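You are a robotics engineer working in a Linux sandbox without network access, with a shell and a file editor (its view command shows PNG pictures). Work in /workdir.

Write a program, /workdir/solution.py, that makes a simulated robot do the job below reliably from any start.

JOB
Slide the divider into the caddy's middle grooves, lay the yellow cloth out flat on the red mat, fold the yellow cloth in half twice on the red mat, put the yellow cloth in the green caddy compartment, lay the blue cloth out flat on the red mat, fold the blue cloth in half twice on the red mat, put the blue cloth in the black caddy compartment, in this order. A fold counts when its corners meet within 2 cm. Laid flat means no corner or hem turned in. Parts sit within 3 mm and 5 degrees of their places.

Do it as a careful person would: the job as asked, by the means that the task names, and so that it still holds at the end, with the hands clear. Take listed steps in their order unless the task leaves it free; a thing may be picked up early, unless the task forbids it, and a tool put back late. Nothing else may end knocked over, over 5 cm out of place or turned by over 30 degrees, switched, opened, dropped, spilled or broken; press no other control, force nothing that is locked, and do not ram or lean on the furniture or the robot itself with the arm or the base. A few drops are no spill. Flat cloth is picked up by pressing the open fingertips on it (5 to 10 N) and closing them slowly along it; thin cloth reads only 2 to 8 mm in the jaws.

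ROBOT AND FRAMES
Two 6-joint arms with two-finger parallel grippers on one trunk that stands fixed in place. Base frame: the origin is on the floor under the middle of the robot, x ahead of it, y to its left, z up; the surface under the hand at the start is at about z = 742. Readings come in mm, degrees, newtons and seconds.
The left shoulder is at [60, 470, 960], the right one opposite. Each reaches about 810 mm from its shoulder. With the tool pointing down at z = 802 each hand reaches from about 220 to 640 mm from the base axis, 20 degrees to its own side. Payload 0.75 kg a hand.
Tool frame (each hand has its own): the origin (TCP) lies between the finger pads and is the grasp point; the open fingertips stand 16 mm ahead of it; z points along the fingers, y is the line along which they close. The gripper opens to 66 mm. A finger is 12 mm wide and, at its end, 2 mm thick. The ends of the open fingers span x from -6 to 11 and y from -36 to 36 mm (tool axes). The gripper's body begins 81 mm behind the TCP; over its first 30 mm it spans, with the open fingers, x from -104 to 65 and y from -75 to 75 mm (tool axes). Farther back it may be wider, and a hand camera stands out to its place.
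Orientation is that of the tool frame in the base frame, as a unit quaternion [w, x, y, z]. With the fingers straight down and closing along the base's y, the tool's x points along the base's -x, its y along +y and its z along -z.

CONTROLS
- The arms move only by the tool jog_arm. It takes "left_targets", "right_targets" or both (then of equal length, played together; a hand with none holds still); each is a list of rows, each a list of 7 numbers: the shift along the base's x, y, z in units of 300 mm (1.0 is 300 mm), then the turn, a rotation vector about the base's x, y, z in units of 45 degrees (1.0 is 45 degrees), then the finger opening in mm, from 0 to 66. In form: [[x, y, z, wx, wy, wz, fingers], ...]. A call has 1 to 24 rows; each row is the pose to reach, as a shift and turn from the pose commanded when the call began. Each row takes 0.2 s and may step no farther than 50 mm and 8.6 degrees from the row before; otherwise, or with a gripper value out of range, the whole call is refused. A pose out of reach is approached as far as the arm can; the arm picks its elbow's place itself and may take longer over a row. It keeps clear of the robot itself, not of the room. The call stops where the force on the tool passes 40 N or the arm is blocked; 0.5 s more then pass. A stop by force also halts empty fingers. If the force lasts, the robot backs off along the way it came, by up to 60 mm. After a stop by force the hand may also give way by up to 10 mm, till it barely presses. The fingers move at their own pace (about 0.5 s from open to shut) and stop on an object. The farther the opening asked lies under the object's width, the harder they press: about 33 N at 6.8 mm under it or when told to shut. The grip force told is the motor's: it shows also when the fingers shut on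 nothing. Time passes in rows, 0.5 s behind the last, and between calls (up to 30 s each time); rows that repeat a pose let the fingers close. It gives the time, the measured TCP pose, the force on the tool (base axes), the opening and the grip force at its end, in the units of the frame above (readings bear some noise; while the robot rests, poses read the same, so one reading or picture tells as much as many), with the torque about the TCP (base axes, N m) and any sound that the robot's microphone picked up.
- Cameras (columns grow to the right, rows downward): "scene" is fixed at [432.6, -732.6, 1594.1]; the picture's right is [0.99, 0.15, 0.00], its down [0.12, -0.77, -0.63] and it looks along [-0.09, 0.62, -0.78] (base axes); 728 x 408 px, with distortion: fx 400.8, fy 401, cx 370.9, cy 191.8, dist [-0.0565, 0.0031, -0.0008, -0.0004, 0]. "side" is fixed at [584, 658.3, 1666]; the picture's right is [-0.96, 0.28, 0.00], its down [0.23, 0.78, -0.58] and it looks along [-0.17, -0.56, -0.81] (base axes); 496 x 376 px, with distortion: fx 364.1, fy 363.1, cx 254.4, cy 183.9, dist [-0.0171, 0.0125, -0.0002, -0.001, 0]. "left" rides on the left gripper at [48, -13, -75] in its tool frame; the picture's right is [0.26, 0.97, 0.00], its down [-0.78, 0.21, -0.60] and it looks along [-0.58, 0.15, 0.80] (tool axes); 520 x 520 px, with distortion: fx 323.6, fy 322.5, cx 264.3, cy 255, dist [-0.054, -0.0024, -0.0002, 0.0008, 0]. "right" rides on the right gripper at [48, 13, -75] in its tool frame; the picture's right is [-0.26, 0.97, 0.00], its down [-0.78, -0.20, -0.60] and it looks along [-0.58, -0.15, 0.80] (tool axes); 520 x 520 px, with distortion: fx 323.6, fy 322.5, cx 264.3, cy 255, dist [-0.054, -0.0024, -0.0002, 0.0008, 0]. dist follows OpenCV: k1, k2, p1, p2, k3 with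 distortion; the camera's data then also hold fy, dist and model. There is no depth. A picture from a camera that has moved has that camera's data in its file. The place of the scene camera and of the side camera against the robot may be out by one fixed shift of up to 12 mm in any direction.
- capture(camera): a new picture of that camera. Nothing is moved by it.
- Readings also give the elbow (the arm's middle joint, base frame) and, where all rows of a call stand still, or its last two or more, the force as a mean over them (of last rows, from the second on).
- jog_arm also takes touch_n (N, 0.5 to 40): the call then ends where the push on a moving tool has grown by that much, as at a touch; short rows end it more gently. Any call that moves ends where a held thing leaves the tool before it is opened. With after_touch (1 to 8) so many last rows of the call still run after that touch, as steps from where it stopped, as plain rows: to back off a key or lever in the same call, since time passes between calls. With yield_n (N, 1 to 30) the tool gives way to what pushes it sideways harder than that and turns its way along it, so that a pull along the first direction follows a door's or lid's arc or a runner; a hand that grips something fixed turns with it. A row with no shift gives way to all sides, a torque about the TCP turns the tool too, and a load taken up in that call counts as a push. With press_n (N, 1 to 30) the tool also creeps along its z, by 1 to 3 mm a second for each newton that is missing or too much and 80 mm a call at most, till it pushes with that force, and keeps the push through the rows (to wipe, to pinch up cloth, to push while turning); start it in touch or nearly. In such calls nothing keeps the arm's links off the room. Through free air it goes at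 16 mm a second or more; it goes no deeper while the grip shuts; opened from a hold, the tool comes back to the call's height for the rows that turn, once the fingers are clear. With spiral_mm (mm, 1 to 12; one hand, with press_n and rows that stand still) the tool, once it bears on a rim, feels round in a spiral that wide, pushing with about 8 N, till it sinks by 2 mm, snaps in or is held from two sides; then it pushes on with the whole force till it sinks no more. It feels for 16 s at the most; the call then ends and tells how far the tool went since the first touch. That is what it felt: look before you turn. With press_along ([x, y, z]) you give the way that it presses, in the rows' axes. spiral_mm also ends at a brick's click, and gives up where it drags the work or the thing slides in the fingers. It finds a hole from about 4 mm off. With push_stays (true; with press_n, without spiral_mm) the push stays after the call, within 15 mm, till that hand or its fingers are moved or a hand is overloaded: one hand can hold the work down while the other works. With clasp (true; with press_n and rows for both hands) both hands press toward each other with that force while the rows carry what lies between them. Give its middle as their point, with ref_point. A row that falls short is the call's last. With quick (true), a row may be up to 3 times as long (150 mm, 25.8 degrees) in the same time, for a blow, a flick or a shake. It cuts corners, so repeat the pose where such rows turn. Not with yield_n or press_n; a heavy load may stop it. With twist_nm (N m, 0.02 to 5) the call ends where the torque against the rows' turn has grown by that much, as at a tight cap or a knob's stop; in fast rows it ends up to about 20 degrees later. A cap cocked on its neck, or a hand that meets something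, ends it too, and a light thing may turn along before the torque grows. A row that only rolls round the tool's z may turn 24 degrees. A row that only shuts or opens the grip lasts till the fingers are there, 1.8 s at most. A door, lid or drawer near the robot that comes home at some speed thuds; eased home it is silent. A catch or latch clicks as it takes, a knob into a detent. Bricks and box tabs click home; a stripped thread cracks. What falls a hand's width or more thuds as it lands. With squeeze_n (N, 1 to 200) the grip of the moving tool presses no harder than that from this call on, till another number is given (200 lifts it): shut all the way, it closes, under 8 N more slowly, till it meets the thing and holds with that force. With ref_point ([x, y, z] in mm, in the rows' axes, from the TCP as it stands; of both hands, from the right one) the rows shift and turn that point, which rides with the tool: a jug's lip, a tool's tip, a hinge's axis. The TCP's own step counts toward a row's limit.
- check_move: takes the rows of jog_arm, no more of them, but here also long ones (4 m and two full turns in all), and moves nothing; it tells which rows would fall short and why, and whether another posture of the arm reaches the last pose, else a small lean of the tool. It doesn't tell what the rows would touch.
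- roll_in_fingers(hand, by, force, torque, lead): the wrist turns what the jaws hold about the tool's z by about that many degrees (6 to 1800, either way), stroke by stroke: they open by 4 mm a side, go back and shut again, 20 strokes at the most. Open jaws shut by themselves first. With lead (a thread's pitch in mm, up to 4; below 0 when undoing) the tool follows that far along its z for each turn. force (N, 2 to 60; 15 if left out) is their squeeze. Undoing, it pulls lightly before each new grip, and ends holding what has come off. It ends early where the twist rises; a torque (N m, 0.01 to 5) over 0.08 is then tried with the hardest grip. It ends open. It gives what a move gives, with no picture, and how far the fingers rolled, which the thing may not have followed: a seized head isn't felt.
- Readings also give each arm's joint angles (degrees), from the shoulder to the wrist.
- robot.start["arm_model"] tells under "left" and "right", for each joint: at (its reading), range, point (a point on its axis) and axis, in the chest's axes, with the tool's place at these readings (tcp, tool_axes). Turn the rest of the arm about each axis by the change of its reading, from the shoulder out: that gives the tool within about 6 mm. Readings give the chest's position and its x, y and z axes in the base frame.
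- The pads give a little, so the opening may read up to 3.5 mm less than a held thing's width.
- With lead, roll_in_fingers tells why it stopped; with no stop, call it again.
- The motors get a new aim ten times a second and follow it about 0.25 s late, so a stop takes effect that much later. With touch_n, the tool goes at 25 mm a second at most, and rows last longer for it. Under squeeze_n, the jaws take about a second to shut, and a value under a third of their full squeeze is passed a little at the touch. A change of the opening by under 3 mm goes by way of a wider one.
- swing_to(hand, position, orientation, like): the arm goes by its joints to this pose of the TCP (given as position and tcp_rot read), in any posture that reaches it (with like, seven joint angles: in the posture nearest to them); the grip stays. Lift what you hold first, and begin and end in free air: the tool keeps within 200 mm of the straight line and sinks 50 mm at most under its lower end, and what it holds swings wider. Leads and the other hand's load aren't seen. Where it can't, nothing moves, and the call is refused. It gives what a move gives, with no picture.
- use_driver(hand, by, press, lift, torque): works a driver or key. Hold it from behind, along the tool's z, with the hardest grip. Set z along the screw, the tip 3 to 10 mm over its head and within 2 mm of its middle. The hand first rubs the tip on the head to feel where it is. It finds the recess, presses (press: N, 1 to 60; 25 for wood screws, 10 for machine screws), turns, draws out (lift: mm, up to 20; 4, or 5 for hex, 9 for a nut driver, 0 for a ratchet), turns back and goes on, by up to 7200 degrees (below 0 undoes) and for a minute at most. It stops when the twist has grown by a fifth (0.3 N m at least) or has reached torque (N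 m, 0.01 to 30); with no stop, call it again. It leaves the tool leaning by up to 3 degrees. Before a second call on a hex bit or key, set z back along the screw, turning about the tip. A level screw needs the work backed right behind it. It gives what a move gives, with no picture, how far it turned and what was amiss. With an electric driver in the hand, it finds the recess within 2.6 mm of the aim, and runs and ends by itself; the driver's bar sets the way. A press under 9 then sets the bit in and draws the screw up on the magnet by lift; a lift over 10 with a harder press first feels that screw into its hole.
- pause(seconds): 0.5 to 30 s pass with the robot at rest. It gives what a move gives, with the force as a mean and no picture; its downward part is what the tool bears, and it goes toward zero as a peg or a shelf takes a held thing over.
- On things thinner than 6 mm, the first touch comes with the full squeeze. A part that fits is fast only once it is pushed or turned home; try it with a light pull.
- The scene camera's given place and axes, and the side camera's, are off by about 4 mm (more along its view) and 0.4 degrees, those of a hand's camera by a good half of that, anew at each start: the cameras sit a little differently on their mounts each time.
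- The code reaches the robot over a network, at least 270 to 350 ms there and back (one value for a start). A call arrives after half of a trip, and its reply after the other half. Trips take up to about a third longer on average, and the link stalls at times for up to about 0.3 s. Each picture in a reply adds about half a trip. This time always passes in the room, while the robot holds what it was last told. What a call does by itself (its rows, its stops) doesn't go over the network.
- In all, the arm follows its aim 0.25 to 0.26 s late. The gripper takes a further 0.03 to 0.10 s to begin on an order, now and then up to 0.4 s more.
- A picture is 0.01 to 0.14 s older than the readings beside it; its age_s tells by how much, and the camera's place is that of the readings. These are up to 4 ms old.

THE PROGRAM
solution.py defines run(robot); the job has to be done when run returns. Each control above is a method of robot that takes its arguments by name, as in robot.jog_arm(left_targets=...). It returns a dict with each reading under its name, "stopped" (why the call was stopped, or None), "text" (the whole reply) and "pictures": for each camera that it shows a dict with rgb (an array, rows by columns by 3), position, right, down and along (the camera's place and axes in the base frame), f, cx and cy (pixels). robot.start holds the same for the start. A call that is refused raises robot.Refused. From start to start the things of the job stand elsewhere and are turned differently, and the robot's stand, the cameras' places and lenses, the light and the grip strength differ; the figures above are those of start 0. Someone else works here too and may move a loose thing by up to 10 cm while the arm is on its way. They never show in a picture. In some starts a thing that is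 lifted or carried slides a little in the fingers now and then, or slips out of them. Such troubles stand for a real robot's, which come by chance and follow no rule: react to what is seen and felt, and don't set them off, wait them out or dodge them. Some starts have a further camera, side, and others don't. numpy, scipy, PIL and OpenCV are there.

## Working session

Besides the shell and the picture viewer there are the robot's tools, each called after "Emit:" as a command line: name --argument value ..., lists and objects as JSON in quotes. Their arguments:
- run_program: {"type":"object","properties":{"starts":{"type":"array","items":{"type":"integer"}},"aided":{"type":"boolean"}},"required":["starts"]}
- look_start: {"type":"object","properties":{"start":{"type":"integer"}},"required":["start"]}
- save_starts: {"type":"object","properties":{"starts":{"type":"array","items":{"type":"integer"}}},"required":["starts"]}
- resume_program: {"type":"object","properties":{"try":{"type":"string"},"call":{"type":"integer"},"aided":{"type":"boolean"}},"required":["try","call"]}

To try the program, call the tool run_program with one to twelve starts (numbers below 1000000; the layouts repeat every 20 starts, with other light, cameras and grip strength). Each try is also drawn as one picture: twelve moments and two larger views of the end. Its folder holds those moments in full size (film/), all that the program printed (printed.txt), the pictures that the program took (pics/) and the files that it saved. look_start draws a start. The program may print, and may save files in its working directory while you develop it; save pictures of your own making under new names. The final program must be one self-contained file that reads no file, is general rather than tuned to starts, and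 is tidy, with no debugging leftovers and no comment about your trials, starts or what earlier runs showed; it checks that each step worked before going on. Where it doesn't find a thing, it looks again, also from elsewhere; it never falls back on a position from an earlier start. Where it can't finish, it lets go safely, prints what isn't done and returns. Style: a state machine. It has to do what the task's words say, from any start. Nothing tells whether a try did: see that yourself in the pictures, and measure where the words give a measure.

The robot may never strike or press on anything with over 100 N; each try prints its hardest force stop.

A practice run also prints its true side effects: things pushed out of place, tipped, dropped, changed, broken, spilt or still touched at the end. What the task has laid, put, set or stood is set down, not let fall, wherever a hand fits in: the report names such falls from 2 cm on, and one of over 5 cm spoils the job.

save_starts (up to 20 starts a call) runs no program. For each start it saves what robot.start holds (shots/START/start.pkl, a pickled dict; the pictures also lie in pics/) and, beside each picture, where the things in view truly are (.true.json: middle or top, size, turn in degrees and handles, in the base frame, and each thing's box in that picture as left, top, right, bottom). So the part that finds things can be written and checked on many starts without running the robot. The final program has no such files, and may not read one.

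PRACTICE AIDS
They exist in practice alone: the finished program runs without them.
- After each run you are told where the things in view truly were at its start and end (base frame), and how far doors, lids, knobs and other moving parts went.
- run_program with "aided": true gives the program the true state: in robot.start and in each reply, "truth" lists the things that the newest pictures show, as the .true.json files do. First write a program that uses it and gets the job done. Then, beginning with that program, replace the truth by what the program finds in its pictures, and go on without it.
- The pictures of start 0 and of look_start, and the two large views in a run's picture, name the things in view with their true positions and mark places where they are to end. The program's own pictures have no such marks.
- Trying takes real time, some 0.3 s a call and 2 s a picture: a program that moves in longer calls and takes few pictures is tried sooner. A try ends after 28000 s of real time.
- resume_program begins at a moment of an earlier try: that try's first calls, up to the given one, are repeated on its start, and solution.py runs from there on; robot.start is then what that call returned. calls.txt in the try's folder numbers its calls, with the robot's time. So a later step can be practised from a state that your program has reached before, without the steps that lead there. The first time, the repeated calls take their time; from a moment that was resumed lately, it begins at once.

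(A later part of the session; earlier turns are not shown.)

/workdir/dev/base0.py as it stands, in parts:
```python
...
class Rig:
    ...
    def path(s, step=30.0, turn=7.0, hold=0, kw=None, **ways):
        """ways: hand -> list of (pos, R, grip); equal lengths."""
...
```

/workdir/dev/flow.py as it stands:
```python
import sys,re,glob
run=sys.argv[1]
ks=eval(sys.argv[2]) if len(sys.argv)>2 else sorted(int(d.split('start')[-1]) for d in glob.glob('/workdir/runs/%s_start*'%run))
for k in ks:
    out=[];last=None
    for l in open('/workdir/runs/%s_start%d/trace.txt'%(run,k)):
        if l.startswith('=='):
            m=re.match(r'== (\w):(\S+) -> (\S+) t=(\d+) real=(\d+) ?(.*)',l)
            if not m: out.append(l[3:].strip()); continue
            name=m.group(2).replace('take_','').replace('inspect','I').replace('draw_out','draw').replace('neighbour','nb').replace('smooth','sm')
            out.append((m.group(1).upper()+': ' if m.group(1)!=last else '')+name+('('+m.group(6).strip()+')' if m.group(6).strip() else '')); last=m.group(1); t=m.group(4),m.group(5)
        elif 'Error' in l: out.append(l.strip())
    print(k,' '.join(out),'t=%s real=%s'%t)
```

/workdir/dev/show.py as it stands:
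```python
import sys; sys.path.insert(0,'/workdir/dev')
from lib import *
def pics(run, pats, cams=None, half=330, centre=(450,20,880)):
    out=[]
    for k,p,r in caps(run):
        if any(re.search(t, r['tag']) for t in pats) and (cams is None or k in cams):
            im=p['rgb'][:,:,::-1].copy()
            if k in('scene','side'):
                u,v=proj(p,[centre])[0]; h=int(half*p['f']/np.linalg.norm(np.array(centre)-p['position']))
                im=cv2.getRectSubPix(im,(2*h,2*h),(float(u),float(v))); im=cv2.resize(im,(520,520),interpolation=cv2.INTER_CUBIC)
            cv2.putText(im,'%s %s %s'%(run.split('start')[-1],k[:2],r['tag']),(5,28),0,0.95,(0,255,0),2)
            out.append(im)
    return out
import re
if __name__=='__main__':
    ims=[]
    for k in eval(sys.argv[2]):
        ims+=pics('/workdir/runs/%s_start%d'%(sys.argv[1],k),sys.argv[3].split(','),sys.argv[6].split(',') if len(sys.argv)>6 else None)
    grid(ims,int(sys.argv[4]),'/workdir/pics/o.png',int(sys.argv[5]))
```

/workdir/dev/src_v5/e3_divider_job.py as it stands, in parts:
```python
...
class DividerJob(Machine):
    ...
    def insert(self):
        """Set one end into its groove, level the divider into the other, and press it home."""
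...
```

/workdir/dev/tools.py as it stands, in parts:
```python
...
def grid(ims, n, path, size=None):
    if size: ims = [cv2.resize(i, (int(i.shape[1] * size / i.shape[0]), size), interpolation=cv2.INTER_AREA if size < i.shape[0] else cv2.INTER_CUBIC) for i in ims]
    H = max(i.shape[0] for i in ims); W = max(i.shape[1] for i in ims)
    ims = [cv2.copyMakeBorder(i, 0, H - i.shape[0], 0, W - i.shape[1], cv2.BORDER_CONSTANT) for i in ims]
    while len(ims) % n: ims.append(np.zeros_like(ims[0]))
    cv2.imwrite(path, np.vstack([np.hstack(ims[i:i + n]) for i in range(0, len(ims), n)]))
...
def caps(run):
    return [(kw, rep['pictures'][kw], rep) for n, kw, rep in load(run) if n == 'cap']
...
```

View /workdir/pics/o.png

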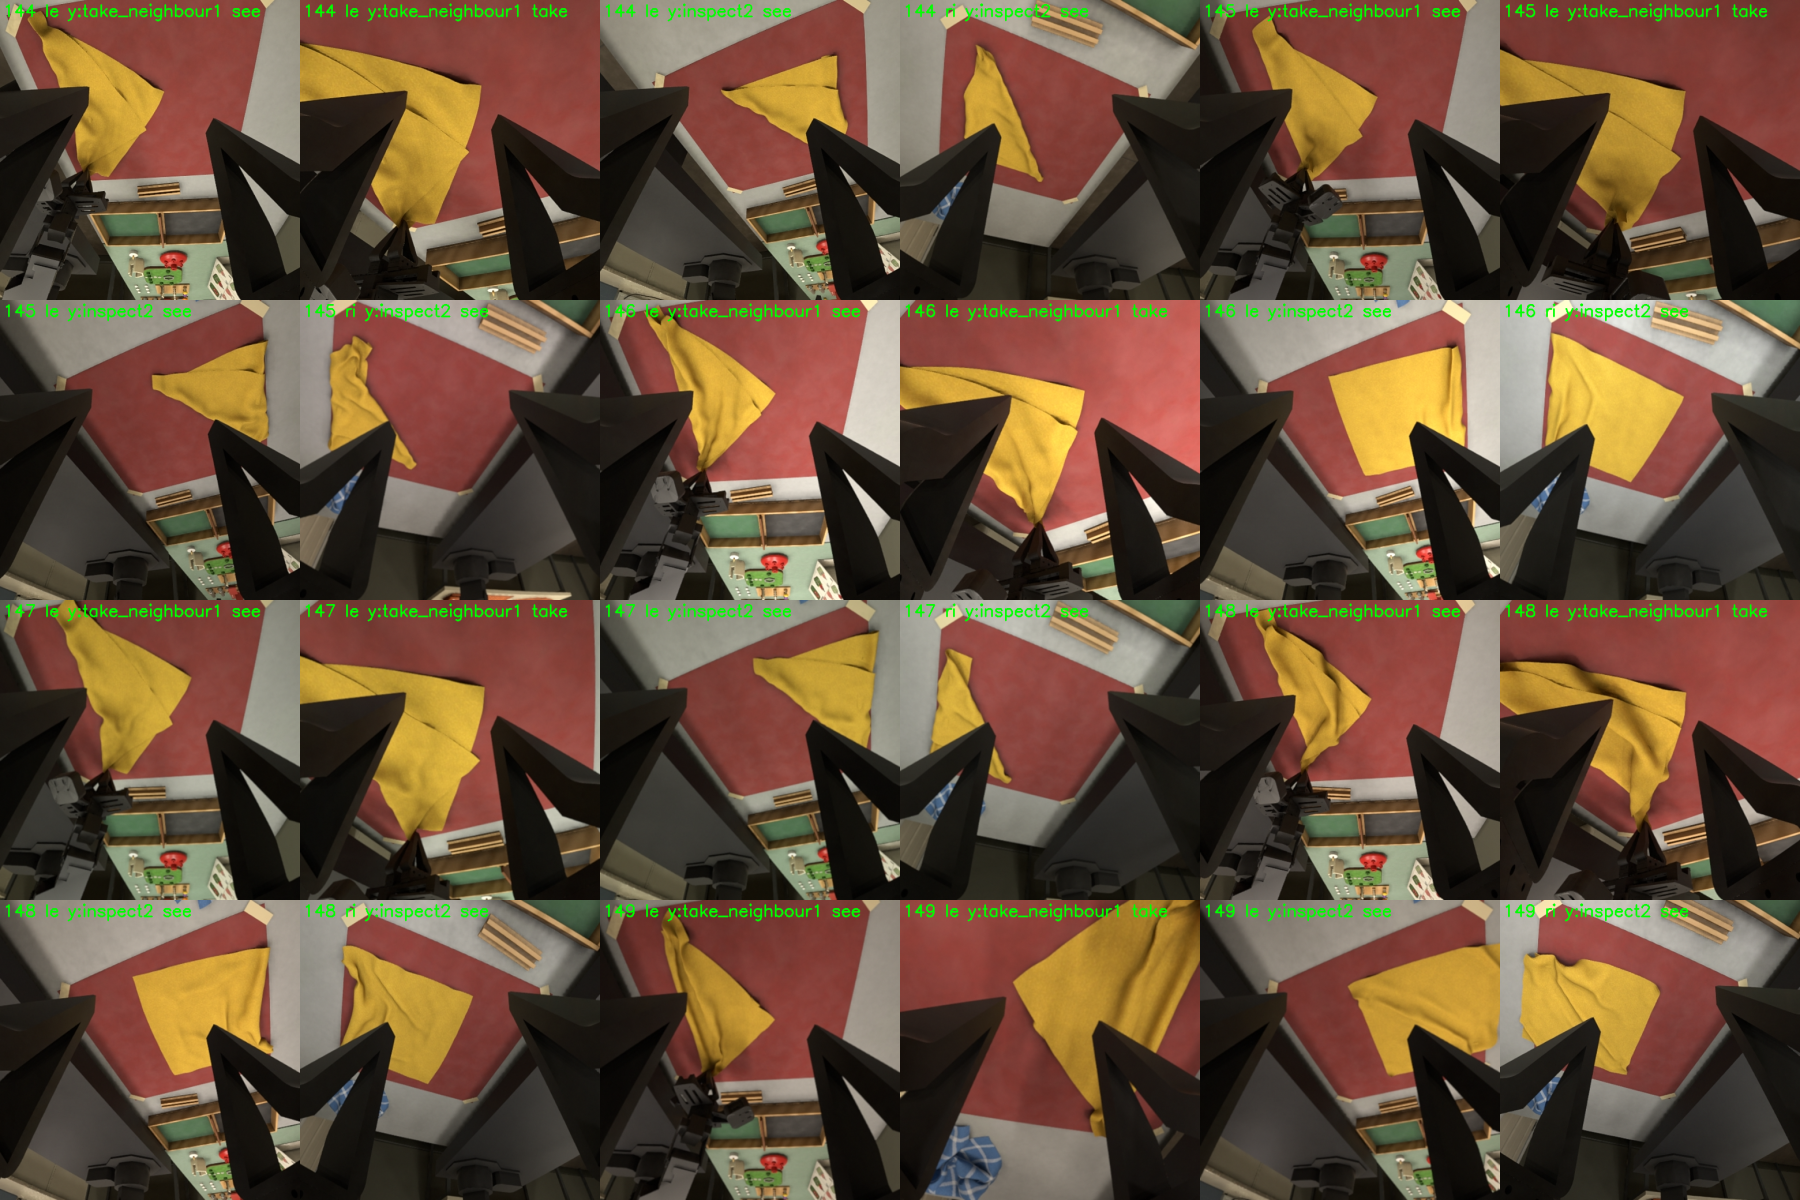

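```bash
cd /workdir/dev && rm -f ../pics/o.png && python3 show.py 023 "[144,145,147,146,148,149]" "y:take_tail1,y:take_neighbour1 take" 6 330 left,right; for k in 144 145 147 146 148 149; do grep -E "y:take_tail1 .*pinch t=|y:take_tail1 lay|y:take_any1 .*pinch t=|y:draw_out1 " ../runs/023_start$k/trace.txt | cut -c1-270 | sed 's/aim\[[^]]*\]//g' | grep -v ==; done
```

```text
#117 y:take_any1 take.pinch.pinch t=187.3 n14   | l tip[391.1 266.  741.2]  yaw-89 lean[ 1. -1.] F[-1. -0. 10.] o7.3 g11
#118 y:take_any1 take.pinch.pinch t=188.7 n2   | l tip[391.  266.  741.2]  yaw-89 lean[ 1. -1.] F[-1.  1. 10.] o7.3 g11
#119 y:take_any1 take.pinch.pinch t=189.9 n2   | l tip[391.  266.  741.2]  yaw-89 lean[ 1. -1.] F[-1.  1. 10.] o7.3 g10
#120 y:take_any1 take.pinch.pinch t=197.1 n3   | l tip[390.8 265.7 741.7]  yaw-89 lean[ 1. -1.] F[ 0. -1.  0.] o2.0 g12
#121 y:draw_out1  t=202.8 n24   | l tip[ 361.2  184.  1054.3]  yaw-16 lean[-1.  1.] F[-6.  6. -3.] o2.0 g12 | r tip[ 347.1 -398.9 1032.6]  yaw46 lean[-0. -1.] F[5. 2. 2.] o65.7 g0
#122 y:draw_out1  t=208.6 n24   | l tip[ 276.7 -133.3 1193.3]  yaw87 lean[ 19. -47.] F[ 1. -0.  2.] o1.9 g12 | r tip[ 347.5 -402.2 1032.9]  yaw45 lean[-0. -0.] F[5. 1. 1.] o65.7 g0
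#123 y:draw_out1  t=210.4 n5   | l tip[ 269.2 -152.7 1178.4]  yaw87 lean[ 18. -53.] F[  4. -13.   6.] o1.9 g12 | r tip[ 347.5 -402.2 1032.9]  yaw45 lean[-0. -0.] F[ 2.  0. -1.] o65.7 g0
#124 y:draw_out1  t=216.2 n24   | l tip[566.8 126.8 913. ]  yaw86 lean[ 11. -11.] F[-8.  4. -1.] o1.9 g12
#125 y:draw_out1  t=217.8 n3   | l tip[618.6 154.3 837.6]  yaw86 lean[14. -8.] F[ 1. -2.  2.] o1.9 g12
#134 y:take_tail1 take.pinch.pinch t=236.8 n14   | r tip[359.4  36.9 743.1]  yaw27 lean[1. 1.] F[-4. -6. 10.] o1.7 g23
#135 y:take_tail1 lay t=241.1 n17   | l tip[604.8 213.5 982.6]  yaw140 lean[14. -5.] F[-4.  2.  0.] o1.9 g12 | r tip[600.1 -85.6 969.1]  yaw95 lean[25. 20.] F[-12.  -7.  -4.] o1.7 g23
#136 y:take_tail1 lay t=244.6 n13   | l tip[285.2 217.6 760.9]  yaw117 lean[ 0. -0.] F[2. 0. 2.] o1.9 g12 | r tip[284.6 -88.6 765. ]  yaw93 lean[ 1. -0.] F[2. 2. 1.] o1.7 g24
#70 y:take_any1 take.pinch.pinch t=108.5 n14   | l tip[350.  212.3 741.5]  yaw-90 lean[ 0. -1.] F[-3.  2.  9.] o1.9 g32
#71 y:draw_out1  t=114.4 n24   | l tip[ 330.7  123.1 1063.8]  yaw-8 lean[-1.  1.] F[-4.  7. -4.] o1.8 g33 | r tip[ 350.1 -397.3 1035.6]  yaw46 lean[-0. -1.] F[6. 2. 3.] o63.8 g0
#72 y:draw_out1  t=120.2 n24   | l tip[ 275.3 -140.3 1193.7]  yaw88 lean[ 20. -48.] F[-4. 11. -8.] o1.8 g33 | r tip[ 347.8 -402.8 1033.6]  yaw45 lean[-0.  0.] F[4. 1. 1.] o63.8 g0
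#73 y:draw_out1  t=122.2 n6   | l tip[ 264.1 -179.3 1199.8]  yaw87 lean[ 19. -60.] F[-3. 11. -4.] o1.8 g33 | r tip[ 347.6 -402.9 1033.5]  yaw45 lean[-0.  0.] F[5. 1. 2.] o63.8 g0
#74 y:draw_out1  t=128.1 n24   | l tip[557.7  75.9 929.8]  yaw88 lean[ 14. -14.] F[-2.  1.  2.] o1.8 g33
#75 y:draw_out1  t=129.8 n4   | l tip[615.7 123.1 831. ]  yaw87 lean[ 15. -10.] F[-9.  5.  1.] o1.8 g33
#84 y:take_tail1 take.pinch.pinch t=155.4 n14   | r tip[382.   -5.5 743.4]  yaw-35 lean[0. 0.] F[-0.  1. 10.] o7.8 g4
#85 y:take_tail1 take.pinch.pinch t=156.6 n2   | r tip[382.   -5.5 743.4]  yaw-35 lean[0. 0.] F[-0.  1. 10.] o7.8 g3
#86 y:take_tail1 take.pinch.pinch t=157.9 n2   | r tip[382.   -5.6 743.4]  yaw-35 lean[0. 0.] F[ 0.  1. 10.] o7.8 g4
#87 y:take_tail1 take.pinch.pinch t=165.4 n3   | r tip[382.1  -4.9 744. ]  yaw-35 lean[0. 0.] F[-0. -0. -0.] o1.9 g17
#88 y:take_tail1 lay t=169.3 n15   | l tip[607.7 153.2 983.5]  yaw135 lean[ 19. -10.] F[ 6. -3.  3.] o1.8 g33 | r tip[ 603.2 -130.9  968.5]  yaw25 lean[21. 14.] F[-1.  1.  1.] o2.0 g17
#89 y:take_tail1 lay t=172.8 n13   | l tip[282.5 154.2 763.6]  yaw110 lean[ 0. -1.] F[ 2. -1.  2.] o1.8 g33 | r tip[ 284.9 -137.4  765.8]  yaw26 lean[1. 0.] F[1. 0. 1.] o2.0 g17
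#73 y:take_any1 take.pinch.pinch t=112.4 n14   | l tip[335.6 216.7 741.7]  yaw-91 lean[ 1. -1.] F[-2.  1.  9.] o1.9 g33
#74 y:draw_out1  t=118.3 n24   | l tip[ 317.8  128.6 1063.8]  yaw-9 lean[-1.  1.] F[-5.  6. -4.] o1.9 g33 | r tip[ 349.2 -397.9 1033.4]  yaw46 lean[-0. -1.] F[5. 2. 2.] o65.6 g0
#75 y:draw_out1  t=124.1 n24   | l tip[ 273.4 -138.4 1198.3]  yaw87 lean[ 22. -50.] F[-1.  4. -2.] o1.9 g33 | r tip[ 347.8 -401.6 1033.6]  yaw45 lean[-0. -0.] F[4. 1. 2.] o65.6 g0
#76 y:draw_out1  t=126.2 n6   | l tip[ 265.4 -174.8 1202.3]  yaw86 lean[ 22. -61.] F[-1.  4.  0.] o1.9 g33 | r tip[ 347.7 -401.4 1033.5]  yaw45 lean[-0.  0.] F[3. 2. 0.] o65.6 g0
#77 y:draw_out1  t=132.2 n24   | l tip[542.   63.  950.7]  yaw87 lean[ 18. -16.] F[-0.  0.  2.] o1.8 g33
#78 y:draw_out1  t=134.1 n5   | l tip[615.8 124.1 830.3]  yaw86 lean[ 20. -12.] F[-8.  4.  2.] o1.8 g33
#87 y:take_tail1 take.pinch.pinch t=152.4 n14   | r tip[355.9 -16.  742.7]  yaw40 lean[ 0. -0.] F[-5. -8.  9.] o1.2 g26
#88 y:take_tail1 lay t=156.8 n17   | l tip[606.1 173.  985.7]  yaw136 lean[ 21. -10.] F[-9.  6. -2.] o1.8 g33 | r tip[ 601.4 -137.1  971.2]  yaw103 lean[22. 15.] F[5. 3. 3.] o1.1 g26
#89 y:take_tail1 lay t=160.4 n13   | l tip[284.5 169.7 764.6]  yaw112 lean[ 1. -1.] F[1. 0. 2.] o1.8 g33 | r tip[ 282.8 -145.9  763.6]  yaw102 lean[1. 0.] F[2. 1. 2.] o1.1 g25
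#70 y:take_any1 take.pinch.pinch t=111.5 n14   | l tip[351.2 224.6 740.3]  yaw-91 lean[-0. -0.] F[-2.  3.  7.] o2.1 g7
#71 y:take_any1 take.pinch.pinch t=113.9 n3   | l tip[352.3 224.5 740.6]  yaw-91 lean[ 0. -0.] F[ 2. -2.  1.] o1.9 g32
#72 y:draw_out1  t=119.9 n24   | l tip[ 331.8  135.6 1063.4]  yaw-9 lean[-0.  1.] F[-5.  6. -4.] o1.8 g33 | r tip[ 349.1 -399.3 1036.6]  yaw46 lean[-0. -1.] F[4. 1. 3.] o63.4 g0
#73 y:draw_out1  t=125.6 n24   | l tip[ 267.8 -171.8 1200.2]  yaw86 lean[ 19. -58.] F[-0.  2.  1.] o1.8 g33 | r tip[ 347.9 -402.4 1033.5]  yaw45 lean[-0. -0.] F[4. 3. 2.] o63.4 g0
#74 y:draw_out1  t=126.9 n2   | l tip[ 264.  -175.4 1184.1]  yaw85 lean[ 18. -59.] F[  4. -14.   5.] o1.8 g33 | r tip[ 349.2 -402.2 1033.2]  yaw45 lean[ 0. -0.] F[4. 1. 2.] o63.4 g0
#75 y:draw_out1  t=132.8 n24   | l tip[552.8  87.9 936.9]  yaw85 lean[ 13. -14.] F[-4.  4. -0.] o1.8 g33
#76 y:draw_out1  t=134.5 n4   | l tip[616.5 128.8 833.7]  yaw85 lean[ 15. -10.] F[-7.  4.  2.] o1.8 g33
#85 y:take_tail1 take.pinch.pinch t=153.1 n14   | r tip[364.  -19.9 741.7]  yaw36 lean[0. 2.] F[-1.  1. 11.] o1.6 g33
#86 y:take_tail1 lay t=157.3 n16   | l tip[605.  176.3 987.3]  yaw135 lean[17. -8.] F[ 2. -0.  2.] o1.8 g33 | r tip[ 607.4 -137.9  968.8]  yaw95 lean[18. 12.] F[-2.  0.  1.] o1.9 g33
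#87 y:take_tail1 lay t=160.8 n13   | l tip[284.2 182.9 761.1]  yaw113 lean[ 1. -1.] F[0. 0. 2.] o1.8 g33 | r tip[ 285.  -135.3  760.8]  yaw96 lean[1. 0.] F[2. 2. 2.] o2.0 g33
#71 y:take_any1 take.pinch.pinch t=115.3 n14   | l tip[347.6 214.3 741.3]  yaw-90 lean[ 0. -1.] F[-2.  2. 10.] o2.2 g12
#72 y:take_any1 take.pinch.pinch t=117.0 n3   | l tip[348.7 214.2 741.2]  yaw-90 lean[ 1. -1.] F[-2.  2. 10.] o2.2 g33
#73 y:draw_out1  t=122.9 n24   | l tip[ 326.   126.6 1062.3]  yaw-11 lean[-1.  1.] F[-5.  8. -5.] o2.0 g33 | r tip[ 347.6 -397.9 1035. ]  yaw46 lean[-0. -1.] F[5. 2. 1.] o64.0 g0
#74 y:draw_out1  t=128.7 n24   | l tip[ 274.5 -137.  1198.2]  yaw85 lean[ 21. -49.] F[-4. 11. -8.] o2.0 g33 | r tip[ 348.1 -402.  1033.7]  yaw45 lean[-0. -0.] F[4. 2. 1.] o64.0 g0
#75 y:draw_out1  t=130.8 n6   | l tip[ 263.4 -173.5 1211.4]  yaw85 lean[ 21. -61.] F[ 2. -3.  5.] o2.0 g33 | r tip[ 348.  -401.9 1033.6]  yaw45 lean[-0.  0.] F[4. 2. 2.] o64.0 g0
#76 y:draw_out1  t=136.7 n24   | l tip[541.1  62.5 952.1]  yaw84 lean[ 17. -15.] F[ 2. -1.  2.] o2.0 g33
#77 y:draw_out1  t=138.6 n5   | l tip[617.5 125.8 833.7]  yaw83 lean[ 19. -11.] F[-1.  1.  2.] o2.0 g33
#86 y:take_tail1 take.pinch.pinch t=162.7 n14   | r tip[359.6  -1.4 743. ]  yaw33 lean[0. 1.] F[-1.  2. 11.] o1.7 g33
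#87 y:take_tail1 lay t=167.1 n17   | l tip[605.1 168.9 986.6]  yaw137 lean[20. -9.] F[-8.  6. -2.] o2.0 g33 | r tip[ 606.4 -143.6  966.2]  yaw94 lean[20. 13.] F[-13.  -7.  -3.] o1.7 g33
#88 y:take_tail1 lay t=170.7 n13   | l tip[284.2 164.7 763.1]  yaw111 lean[ 1. -2.] F[ 2. -1.  2.] o2.0 g34 | r tip[ 286.9 -140.8  765. ]  yaw96 lean[1. 0.] F[1. 2. 2.] o1.6 g33
#73 y:take_any1 take.pinch.pinch t=112.6 n14   | l tip[338.  212.7 740.7]  yaw-89 lean[ 0. -0.] F[-2.  2.  9.] o2.4 g11
#74 y:take_any1 take.pinch.pinch t=114.2 n3   | l tip[338.7 211.8 740.8]  yaw-89 lean[ 1. -0.] F[-1.  1.  9.] o2.2 g33
#75 y:draw_out1  t=120.1 n24   | l tip[ 318.2  121.4 1066.8]  yaw-5 lean[-1.  1.] F[-5.  6. -4.] o2.2 g33 | r tip[ 349.6 -397.8 1034.2]  yaw46 lean[-1. -1.] F[6. 2. 1.] o63.3 g0
#76 y:draw_out1  t=125.7 n24   | l tip[ 280.7 -120.9 1202.4]  yaw85 lean[ 21. -46.] F[-1.  3. -0.] o2.3 g34 | r tip[ 348.4 -402.7 1033. ]  yaw44 lean[-0. -0.] F[6. 2. 1.] o63.3 g0
#77 y:draw_out1  t=127.8 n6   | l tip[ 262.5 -179.3 1203.2]  yaw84 lean[ 20. -60.] F[-1.  3.  1.] o2.3 g33 | r tip[ 348.2 -402.6 1034.5]  yaw44 lean[ 0. -0.] F[4. 1. 1.] o63.3 g0
#78 y:draw_out1  t=133.6 n24   | l tip[561.6  71.2 926.4]  yaw85 lean[ 16. -14.] F[ 1. -0.  3.] o2.3 g33
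#79 y:draw_out1  t=135.2 n4   | l tip[613.9 118.9 833.2]  yaw84 lean[ 18. -11.] F[-5.  2.  2.] o2.3 g33
#89 y:take_tail1 take.pinch.pinch t=161.2 n14   | r tip[396.3 -65.8 744.1]  yaw-42 lean[0. 1.] F[-2. -1. 10.] o6.8 g5
#90 y:take_tail1 take.pinch.pinch t=163.7 n3   | r tip[395.7 -66.  744.4]  yaw-42 lean[0. 0.] F[-1. -3.  1.] o3.2 g21
#91 y:take_tail1 lay t=168.0 n17   | l tip[604.9 154.8 988.5]  yaw132 lean[ 21. -10.] F[-6.  3. -1.] o2.3 g33 | r tip[ 600.5 -145.1  971.6]  yaw8 lean[23. 14.] F[-5. -3.  0.] o3.0 g20
#92 y:take_tail1 lay t=171.5 n13   | l tip[284.3 163.4 758.6]  yaw111 lean[ 1. -0.] F[ 0. -0.  1.] o2.3 g32 | r tip[ 285.5 -147.8  760.5]  yaw8 lean[1. 0.] F[1. 2. 2.] o3.0 g21
```

View /workdir/pics/o.png

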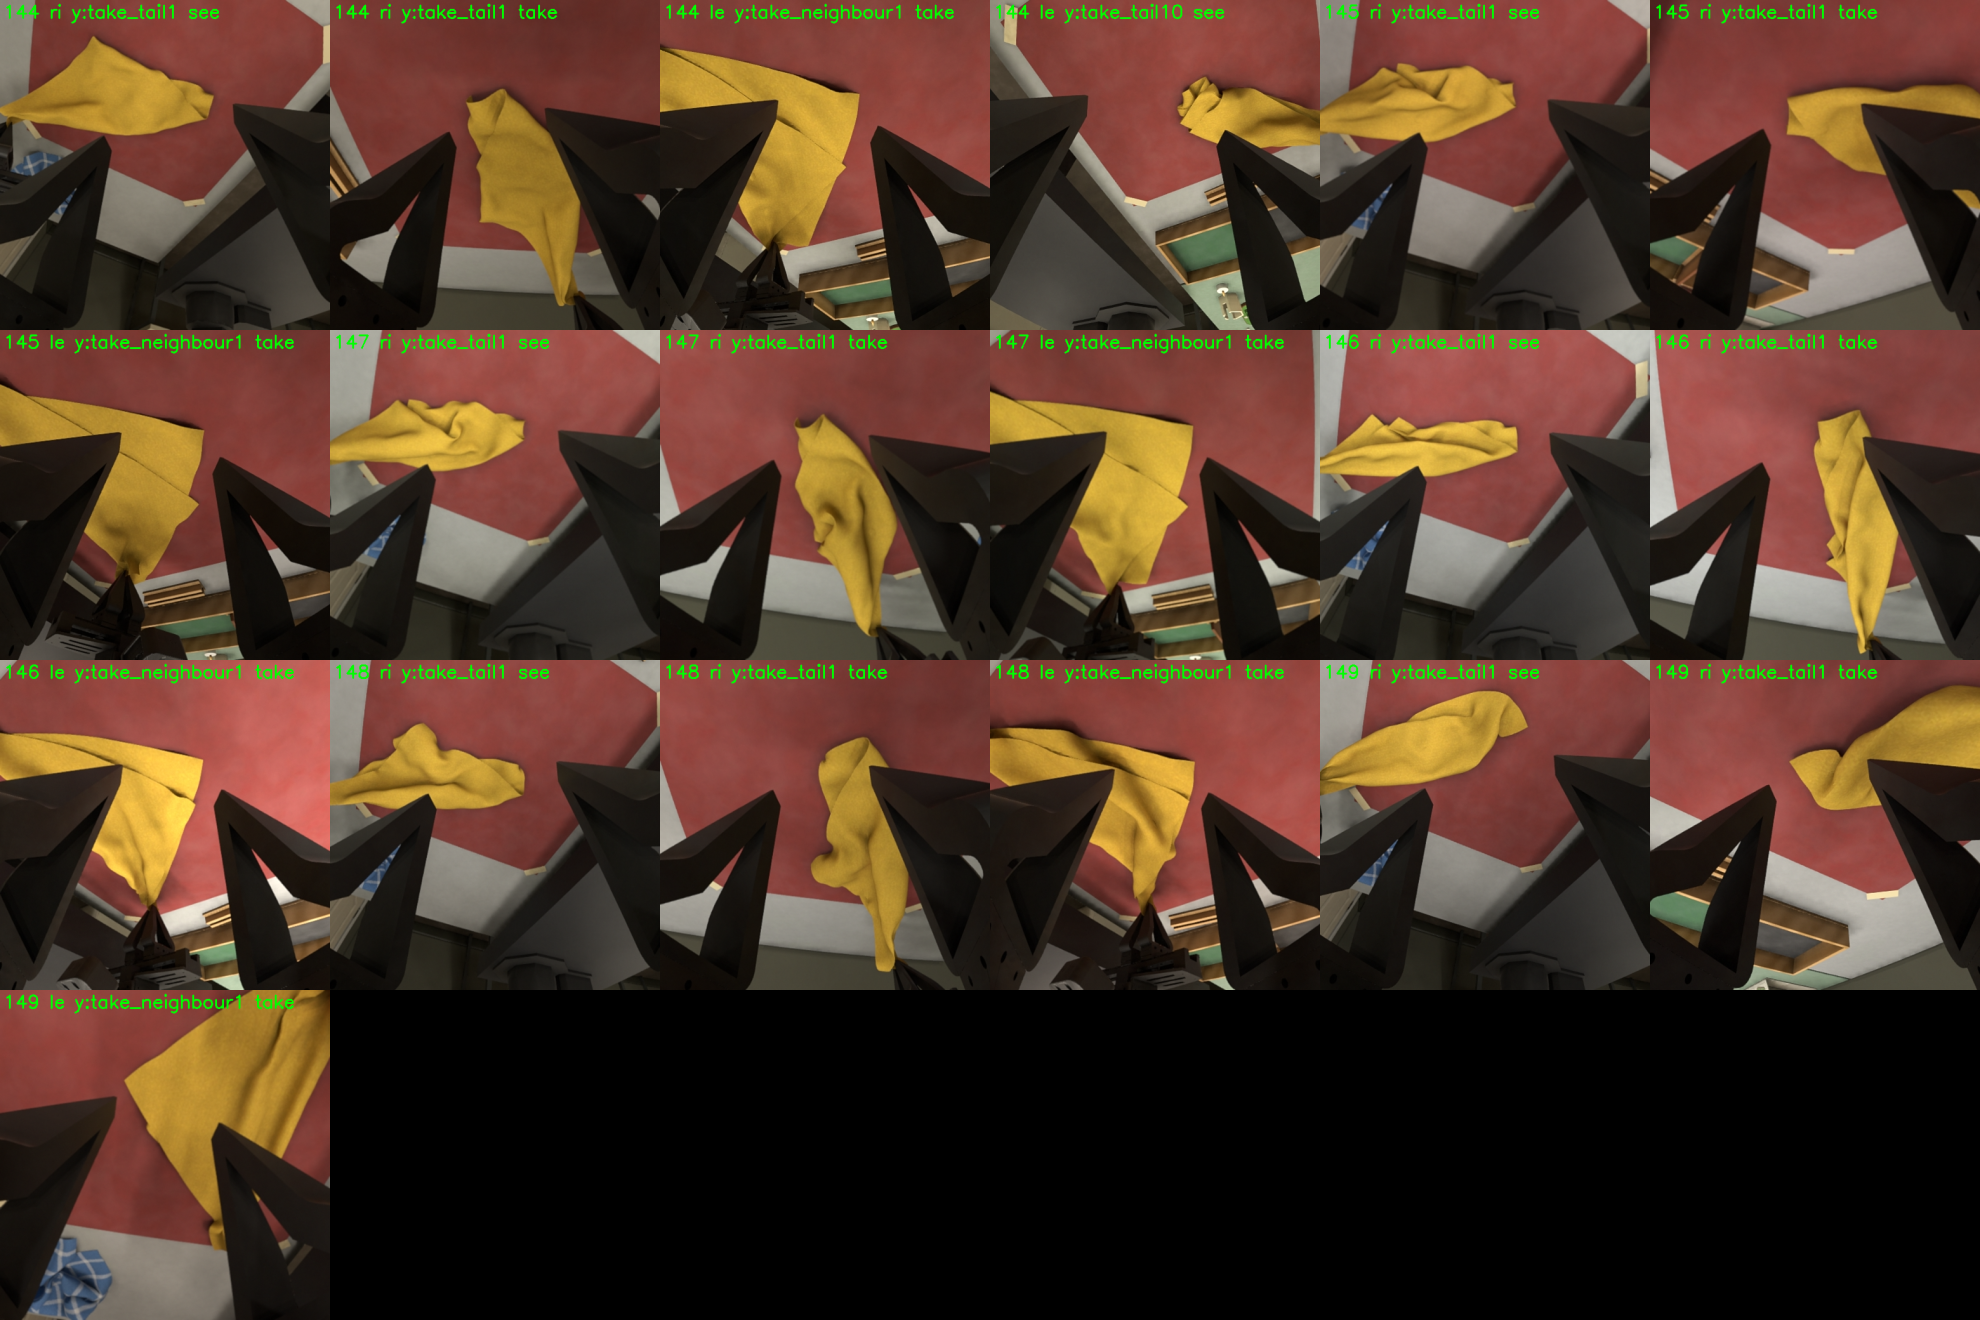

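```bash
cd /workdir/dev && python3 - <<'EOF'
import sys; sys.path.insert(0,'/workdir/dev')
from lib import *
import glob,collections,re
for run in ('017','020','021','022'):
    ds=sorted(glob.glob('/workdir/runs/%s_start*'%run))
    print(run,[d.split('start')[-1] for d in ds], collections.Counter(re.sub(r'\d','',r['tag']) for k,p,r in caps(ds[0]) if 'hang' in r['tag'] or 'draw' in r['tag']))
EOF
for r in 020 021 022; do python3 flow.py $r | sed 's/np.float64//g' | sed -E 's/^([0-9]+) .*check1 ([YB]):(.{0,230}).*/\1 \2\3/' | cut -c1-250 | sed -E 's/I1\([^)]*\)//; s/any1\(\([^)]*\)\)//'; done
```

```text
017 ['100', '101', '102', '103', '104', '105', '106', '107', '108', '109', '110', '111'] Counter()
020 ['108', '109', '110', '111', '112', '113', '114', '115', '116', '117', '118', '119'] Counter()
021 ['120', '121', '122', '123', '124', '125', '126', '127', '128', '129', '130', '131'] Counter({'y:draw_out  hang': 2})
022 ['127', '132', '133', '134', '135', '136', '137', '138', '139', '140', '141', '142'] Counter({'b:fold_twice lay hang': 2, 'b:stow  hang': 2, 'y:fold_twice lay hang': 2, 'y:stow  hang': 2})
108 D: find_mat1 Y:  any1 draw1 tail1((1.1, (-0.1), 288)) draw2 tail2((2.8, (0.5), 331)) draw3 tail3((2.3, (0.5), 302)) draw4 tail4((1.5, (-0.2), 337)) nb1 I2(73k [293 257 294 247] m8 r6) sm1 I3(78k [293 271 293 265] 
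109 D: find_mat1 Y:  any1 draw1 tail1((1.2, (-0.2), 281)) draw2 tail2((1.0, (-0.2), 322)) nb1 draw3 I2(24k [151 190 225  66] m36 r45) any2 I3(12k [ 92 211 126  64] m50 r21) any3 draw4 tail3((0.5, (-0.1), 291)) draw5 t
110 D: find_mat1 Y:  any1 draw1 tail1((1.1, (-0.2), 293)) draw2 tail2((3.3, (1.1), 307)) draw3 tail3((3.1, (0.9), 332)) draw4 tail4((1.5, (-0.2), 343)) nb1 I2(75k [290 248 293 270] m10 r10) sm1 I3(78k [285 280 301 257
111 D: find_mat1 Y:  any1 draw1 tail1((0.9, (0.6), 267)) draw2 tail2((2.0, (0.9), 169)) draw3 tail3((3.1, (1.5), 233)) draw4 tail4((1.6, (-0.1), 241)) nb1 draw5 tail5((1.4, (-0.2), 219)) I2(26k [250 161 205 137] m49 r
112 D: find_mat1 Y:  any1 draw1 tail1((1.1, (0.4), 293)) draw2 tail2((1.6, (-0.2), 316)) nb1 I2(66k [256 247 255 268] m22 r22) sm1 I3(70k [244 273 279 263] m23 r22) unroll1 I4(85k [282 295 301 292] m17 r12) pull1 I5(8
113 D: find_mat1 Y:  any1 draw1 tail1((1.3, (-0.2), 276)) draw2 tail2((2.4, (0.9), 333)) draw3 tail3((2.4, (0.9), 346)) draw4 tail4((2.2, (-0.3), 358)) nb1 I2(75k [333 261 235 280] m35 r34) sm1 I3(78k [292 287 293 244
114 D: find_mat1 Y:  any1 draw1 tail1((1.2, (-0.1), 284)) draw2 tail2((2.9, (1.0), 279)) draw3 tail3((2.7, (0.6), 316)) draw4 tail4((2.6, (0.6), 317)) draw5 tail5((2.1, (4.3), 268)) draw6 tail6((2.6, (0.8), 277)) draw
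115 D: find_mat1 Y:  any1 draw1 tail1((1.2, (0.1), 290)) draw2 tail2((2.6, (1.2), 273)) draw3 tail3((2.4, (0.6), 318)) draw4 tail4((2.0, (3.2), 330)) draw5 tail5((1.4, (-0.3), 332)) nb1 I2(78k [305 278 263 272] m21 r2
116 D: find_mat1 Y:  any1 draw1 tail1((1.4, (1.7), 278)) draw2 tail2((2.7, (1.9), 279)) draw3 tail3((2.5, (2.5), 261)) draw4 tail4((1.1, (-0.1), 241)) draw5 tail5((1.6, (-0.1), 351)) nb1 I2(69k [264 212 265 308] m32 r
117 D: find_mat1 Y:  any1 draw1 tail1((1.3, (-0.2), 286)) draw2 tail2((2.5, (0.6), 327)) draw3 tail3((1.5, (0.7), 344)) draw4 tail4((2.7, (0.9), 326)) draw5 tail5((1.5, (0.3), 337)) nb1 I2(60k [225 359 237 195] m49 r5
118 D: find_mat1 Y:  any1 draw1 tail1((1.1, (-0.2), 270)) draw2 tail2((3.2, (-0.4), 306)) draw3 tail3((2.4, (0.9), 330)) draw4 tail4((1.6, (0.8), 336)) draw5 tail5((1.4, (0.2), 304)) nb1 I2(63k [239 304 275 180] m32 r
119 D: find_mat1 Y:  any1 draw1 tail1((1.3, (-0.3), 284)) draw2 tail2((3.8, (1.5), 303)) draw3 tail3((2.6, (1.0), 327)) draw4 tail4((2.9, (1.1), 303)) draw5 tail5((2.6, (1.4), 289)) draw6 tail6((2.7, (1.1), 301)) draw
120 Y  any1 draw1 tail1((1.1, (-0.2), 237)) draw2 tail2((3.7, (1.4), 306)) draw3 tail3((2.0, (0.7), 323)) draw4 tail4((1.2, (1.1), 305)) draw5 tail5((2.6, (1.0), 219)) draw6 tail6((1.4, (0.5), 251)) nb1
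121 Y  any1 draw1 tail1((1.1, (-0.2), 229)) draw2 tail2((2.4, (0.7), 273)) draw3 tail3((2.5, (0.8), 300)) draw4 tail4((2.8, (0.6), 289)) draw5 tail5((3.1, (1.5), 261)) draw6 tail6((2.8, (0.6), 261)) dra
122 Y  any1 draw1 tail1((1.3, (-0.3), 241)) draw2 tail2((1.8, (0.9), 261)) draw3 tail3((1.3, (-0.3), 327)) nb1 I2(83k [289 306 290 270] m13 r9) sm1 I3(76k [284 268 295 261] m6 r8) unroll1 I4(87k [298 29
123 Y  any1 draw1 tail1((2.1, (0.2), 190)) draw2 tail2(None) draw3 tail3(None) draw4 tail4(None) draw5 tail5((2.8, (2.7), 194)) draw6 tail6((3.6, (4.5), 186)) draw7 tail7(None) I2(17k [136 211 102 115] 
124 Y  any1 draw1 tail1((1.3, (-0.2), 232)) tail2((1.3, (-0.2), 233)) tail3((1.4, (-0.3), 234)) tail4((1.3, (-0.3), 234)) tail5((1.3, (-0.3), 234)) tail6((1.3, (-0.3), 234)) tail7((1.4, (-0.3), 234)) ta
125 Y  any1 draw1 tail1((1.1, (-0.2), 236)) draw2 tail2((1.6, (1.8), 249)) draw3 tail3((1.9, (-0.3), 313)) nb1 I2(57k [287 187 238 246] m16 r41) any2 draw4 tail4((2.5, (0.8), 203)) draw5 tail5(None) dra
126 Y  any1 draw1 tail1((1.3, (-0.3), 248)) draw2 tail2((1.2, (0.7), 293)) draw3 tail3((2.0, (-0.4), 324)) nb1 I2(80k [295 286 280 279] m14 r10) sm1 I3(74k [294 253 293 258] m9 r8) unroll1 I4(87k [297 2
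127 D: find_mat1 find1 find2 find3 find4 find5 find6 find7 find8 find8 t=110 real=179
128 Y  any1 draw1 tail1((1.1, (-0.2), 227)) tail2((1.1, (-0.2), 227)) tail3((1.1, (-0.2), 227)) tail4((1.1, (-0.2), 226)) tail5((1.2, (-0.2), 227)) tail6((1.1, (-0.2), 227)) tail7((1.2, (-0.2), 225)) ta
129 Y  any1 draw1 tail1(None) draw2 tail2((1.2, (-0.2), 219)) draw3 tail3((2.4, (0.9), 311)) draw4 tail4((2.3, (1.0), 310)) draw5 tail5((2.7, (0.8), 252)) draw6 tail6((2.2, (0.5), 289)) draw7 tail7((1.5
130 Y  any1 draw1 tail1((1.2, (-0.2), 240)) draw2 tail2((1.5, (-0.0), 310)) nb1 draw3 tail3((3.0, (1.0), 290)) draw4 tail4((3.2, (0.7), 212)) draw5 tail5((4.0, (0.6), 323)) draw6 tail6((2.8, (0.7), 316)
131 Y  any1 draw1 tail1((1.0, (-0.2), 249)) draw2 tail2((5.4, (1.4), 304)) draw3 tail3((1.8, (0.6), 298)) draw4 tail4((1.3, (0.3), 333)) nb1 I2(68k [276 252 274 248] m27 r24) any2 draw5 tail5((1.6, (0.2
127 B   draw1 tail1((2.1, -0.0, 342)) comb1 tail2((1.3, -0.2, 327)) nb1 I2(74k [297 253 278 269] m8 r16) sm1 I3(75k [293 257 293 260] m12 r8) unroll1 I4(87k [295 296 297 296] m
132 Y   draw1 tail1((1.1, 0.8, 363)) comb1 tail2((1.4, 0.6, 355)) draw2 tail3((1.0, 0.2, 353)) nb1 I2(36k [201 378 161 114] m18 r33) any2(([211.0, 143.0], 1.0)) draw3 tail4(No
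133 D: find_mat1 find1 grasp1 carry1 insert1 reseat1 carry2 insert2 check1 find2 grasp2 carry3 insert3 reseat2 carry4 insert4 check2 check2 Y:   draw1 tail1((4.4, 1.4, 348)) comb1 tail2((1.0
134 Y   draw1 tail1((0.6, 0.4, 343)) nb1 I2(68k [319 254 230 251] m30 r22) sm1 I3(79k [291 284 286 269] m10 r8) unroll1 I4(87k [294 295 297 298] m13 r9 l156@1) pull1 I5(87k [2
135 Y   draw1 tail1((0.8, 0.2, 332)) nb1 I2(76k [291 269 290 259] m8 r6) sm1 I3(77k [298 260 293 265] m6 r4) unroll1 I4(88k [296 296 296 301] m7 r5 l28@1) fold_once1((False, 1
136 Y   draw1 tail1((0.9, 0.1, 357)) nb1 I2(76k [290 252 269 291] m24 r18) sm1 I3(75k [257 275 310 256] m19 r16) unroll1 I4(86k [289 295 299 296] m17 r12 l245@1) pull1 I5(86k 
137 Y   draw1 tail1((1.1, 1.1, 270)) comb1 tail2((1.6, -0.2, 314)) nb1 draw2 tail3((1.2, 0.6, 241)) tail4((0.9, 0.3, 240)) nb2 I2(75k [278 259 258 306] m13 r18) sm1 I3(75k [27
138 B   draw1 tail1((4.2, 1.5, 337)) comb1 tail2((1.8, 0.8, 300)) draw2 tail3((2.2, 1.5, 338)) comb2 tail4((2.1, 0.3, 350)) draw3 tail5((1.7, 0.3, 340)) nb1 draw4 tail6((4.5, 1
139 B   draw1 tail1((1.9, -0.4, 342)) nb1 I2(75k [303 268 279 251] m12 r9) sm1 I3(77k [297 256 294 267] m10 r11) unroll1 I4(88k [297 297 298 298] m8 r6 l47@2) fold_once1((False
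140 B   draw1 tail1((2.2, 0.2, 340)) comb1 tail2((1.8, -0.4, 346)) nb1 I2(73k [288 257 291 253] m11 r7) sm1 I3(76k [291 261 295 260] m20 r15) any2(([49.0, -171.0], 2.1)) draw2 
141 B   draw1 tail1((2.6, 0.9, 342)) comb1 tail2((2.1, -0.3, 344)) nb1 I2(72k [297 255 289 247] m12 r10) sm1 I3(75k [289 262 292 260] m8 r10) unroll1 I4(87k [292 298 298 296] m
142 B   draw1 tail1((1.9, 0.2, 336)) comb1 tail2((1.8, -0.4, 347)) nb1 I2(73k [290 258 291 248] m12 r9) sm1 I3(73k [282 249 291 267] m11 r9) unroll1 I4(84k [297 285 297 284] m6
```

```bash
cd /workdir && sed -n '/def take_any/,/def tail/p' dev/src_v5/f_cloth_job.py; for k in 132 134 135 136 137; do grep -E "y:take_any1 .*pinch t=|y:draw_out1 " runs/022_start$k/trace.txt | cut -c1-170 | sed 's/aim\[[^]]*\]//g' | grep -v == | head -7; done;  cd dev; rm -f ../pics/o.png;  python3 - <<'EOF'
import sys; sys.path.insert(0,'/workdir/dev')
from show import *
ims=[]
for k in range(132,138): ims+=pics('/workdir/runs/022_start%d'%k,['y:take_tail1 see'],['right'])[:1]
for k in range(144,150): ims+=pics('/workdir/runs/023_start%d'%k,['y:take_tail1 see'],['right'])[:1]
for k in range(132,138): ims+=pics('/workdir/runs/022_start%d'%k,['y:take_any1 take'],['left'])[:1]
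for k in range(144,150): ims+=pics('/workdir/runs/023_start%d'%k,['y:take_any1 take'],['left'])[:1]
grid(ims,6,'/workdir/pics/o.png',330)
EOF
```

```text
    def take_any(self):
        """Take the corner that looks most like a true one, lying flat."""
        self.holder = "left" if self.mat.local(self.chart.middle)[1] > 30 else "right"

        def cost(corner):
            return length(corner.tip - self.mat.origin) / 200 - min(max(length(end - corner.tip) for end in corner.runs), 100) / 100

        corner = self.best_corner(self.holder, cost, 17)
        if corner is None:
            return "fetch"
        self.smoothed, self.drawn, self.cornered = 0, 0, False
        self.note = (self.mat.local(corner.tip).round().tolist(), round(corner.doubt, 1))
        turn_by = wrap(heading(np.subtract(*self.trail())) - heading(corner.inward))
        return "draw_out" if self.take_along_hem(self.holder, corner, PINCH, turn_by, 12) else "inspect"

    def trail(self):
        """Where the holding hand begins and ends when it draws the cloth out."""
        side, y = SIDE[self.holder], 0.6 * self.mat.origin[1]
        return np.array([265, y - side * 170]), np.array([620, y + side * 130])

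    def draw_out(self):
        """Let the cloth hang from one hand and draw it over the mat, so that a corner trails behind."""
        rig, hand, (start, end) = self.rig, self.holder, self.trail()
        now, radial = rig.pose(hand), rig.arms[hand].radial((start + end) / 2)
        yaw = heading(start - end) - self.lies[hand] + (0, 30, -30)[self.drawn % 3]
        yaw = radial + np.clip(wrap(yaw - radial), -140, 140)
        hang = 400 if self.cornered or self.drawn % 2 == 0 else 300
        here = now.tip[:2]
        way = [Pose(at(here, 980), now.yaw, grip=0), Pose(at((here + start) / 2, 1215), yaw, grip=0),
               Pose(at(start, 1215), yaw, grip=0)]
        fall = [Pose(at(start + share * (end - start), MAT_Z + height), yaw, grip=0)
                for share, height in ((0.1, hang + 18), (0.75, 0.6 * hang), (1, 108))]
        self.drawn, self.combed = self.drawn + 1, False
        if rig.move({hand: way}, rest=3) or rig.move({hand: fall}, step=32) or not rig.holds(hand):
            return self.start_again()
        return "take_tail"

    def tail(self):
#70 y:take_any1 take.pinch.pinch t=111.7 n14   | l tip[340.3 226.9 742.1]  yaw-90 lean[ 0. -1.] F[-2.  1. 10.] o2.2 g33
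#71 y:draw_out1  t=117.6 n24   | l tip[ 316.9   87.5 1111.5]  yaw31 lean[ 1. -1.] F[ 2. -2.  0.] o2.2 g33
#72 y:draw_out1  t=122.1 n18   | l tip[ 265.7 -174.  1191.1]  yaw87 lean[ 21. -59.] F[-2. 12. -7.] o2.2 g33
#73 y:draw_out1 park t=125.8 n13   | r tip[ 351.3 -398.2 1035.7]  yaw46 lean[-0. -1.] F[6. 1. 2.] o64.1 g0
#74 y:draw_out1  t=131.7 n24   | l tip[586.5 106.4 882.5]  yaw86 lean[ 15. -13.] F[ 1. -1.  2.] o2.2 g33
#75 y:draw_out1  t=132.9 n2   | l tip[618.1 132.5 824.2]  yaw85 lean[ 16. -10.] F[-12.   8.   0.] o2.2 g33
#70 y:take_any1 take.pinch.pinch t=105.5 n14   | l tip[348.  224.1 741.9]  yaw-90 lean[ 0. -1.] F[-3.  3.  8.] o2.1 g27
#71 y:draw_out1  t=111.3 n24   | l tip[ 319.4   85.6 1118. ]  yaw32 lean[ 2. -2.] F[-2.  6. -4.] o1.9 g27
#72 y:draw_out1  t=115.8 n18   | l tip[ 267.6 -168.5 1195.2]  yaw89 lean[ 22. -59.] F[-3. 11. -6.] o1.9 g26
#73 y:draw_out1 park t=119.4 n13   | r tip[ 351.5 -399.3 1035.4]  yaw46 lean[-0. -1.] F[4. 1. 1.] o63.9 g0
#74 y:draw_out1  t=125.2 n24   | l tip[583.1 109.2 881.3]  yaw87 lean[ 14. -13.] F[-9.  4. -1.] o1.8 g27
#75 y:draw_out1  t=126.4 n2   | l tip[619.8 128.3 838.5]  yaw88 lean[ 18. -11.] F[-6.  3.  1.] o1.8 g27
#70 y:take_any1 take.pinch.pinch t=106.5 n14   | l tip[340.5 221.1 742.7]  yaw91 lean[ 0. -0.] F[ 1. -1.  9.] o8.6 g33
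#71 y:take_any1 take.pinch.pinch t=107.7 n2   | l tip[340.5 221.1 742.7]  yaw91 lean[ 0. -0.] F[ 0. -1. 10.] o8.5 g34
#72 y:take_any1 take.pinch.pinch t=108.9 n2   | l tip[340.6 221.2 742.7]  yaw91 lean[ 0. -0.] F[ 1. -1. 10.] o8.5 g33
#73 y:draw_out1  t=114.7 n24   | l tip[ 312.2   78.7 1123.2]  yaw-43 lean[ 2. -3.] F[-4.  6. -5.] o8.2 g33
#74 y:draw_out1  t=119.0 n18   | l tip[ 268.9 -178.3 1194.6]  yaw-92 lean[ 18. -59.] F[-4. 12. -7.] o2.3 g14
#75 y:draw_out1 park t=122.6 n13   | r tip[ 350.3 -397.2 1035.9]  yaw46 lean[-0. -2.] F[5. 2. 2.] o63.7 g0
#76 y:draw_out1  t=128.2 n24   | l tip[584.4 101.7 881.4]  yaw-92 lean[ 15. -13.] F[-5.  3.  0.] o2.3 g14
#70 y:take_any1 take.pinch.pinch t=112.0 n14   | l tip[329.8 232.6 741.8]  yaw-91 lean[ 0. -0.] F[-2.  3. 10.] o2.8 g4
#71 y:take_any1 take.pinch.pinch t=114.5 n3   | l tip[330.1 232.9 741.9]  yaw-91 lean[ 0. -0.] F[1. 0. 2.] o1.8 g20
#72 y:draw_out1  t=120.4 n24   | l tip[ 309.3   91.3 1109.6]  yaw31 lean[ 2. -2.] F[ 2. -1. -1.] o2.0 g20
#73 y:draw_out1  t=125.0 n19   | l tip[ 263.9 -165.4 1203.7]  yaw89 lean[ 24. -60.] F[-2. 12. -5.] o2.0 g20
#74 y:draw_out1 park t=128.7 n13   | r tip[ 349.6 -396.7 1034.8]  yaw46 lean[ 0. -1.] F[5. 2. 2.] o64.1 g0
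#75 y:draw_out1  t=134.4 n24   | l tip[570.2  98.3 908.9]  yaw87 lean[ 18. -16.] F[-2.  0.  2.] o2.0 g20
#76 y:draw_out1  t=135.8 n3   | l tip[618.9 132.4 834.1]  yaw86 lean[ 21. -13.] F[ 0. -1.  1.] o2.0 g20
#81 y:take_any1 take.pinch.pinch t=134.4 n14   | l tip[337.5 227.2 740. ]  yaw93 lean[-0. -0.] F[-1. -0.  9.] o1.9 g26
#82 y:draw_out1  t=140.2 n24   | l tip[ 313.5   98.6 1111.6]  yaw-31 lean[-1.  1.] F[-6. 10. -7.] o1.9 g26
#83 y:draw_out1  t=144.8 n19   | l tip[ 268.3 -171.4 1193.2]  yaw-95 lean[ 18. -58.] F[-2.  8. -4.] o1.9 g26
#84 y:draw_out1 park t=148.6 n13   | r tip[ 351.6 -400.  1037.2]  yaw46 lean[-0. -1.] F[6. 1. 1.] o65.6 g0
#85 y:draw_out1  t=154.3 n24   | l tip[579.2 107.6 879.1]  yaw-94 lean[ 13. -12.] F[-12.   7.  -2.] o1.9 g26
#86 y:draw_out1  t=155.6 n2   | l tip[619.8 130.5 834.5]  yaw-94 lean[ 16. -10.] F[-7.  4.  1.] o1.9 g26
```

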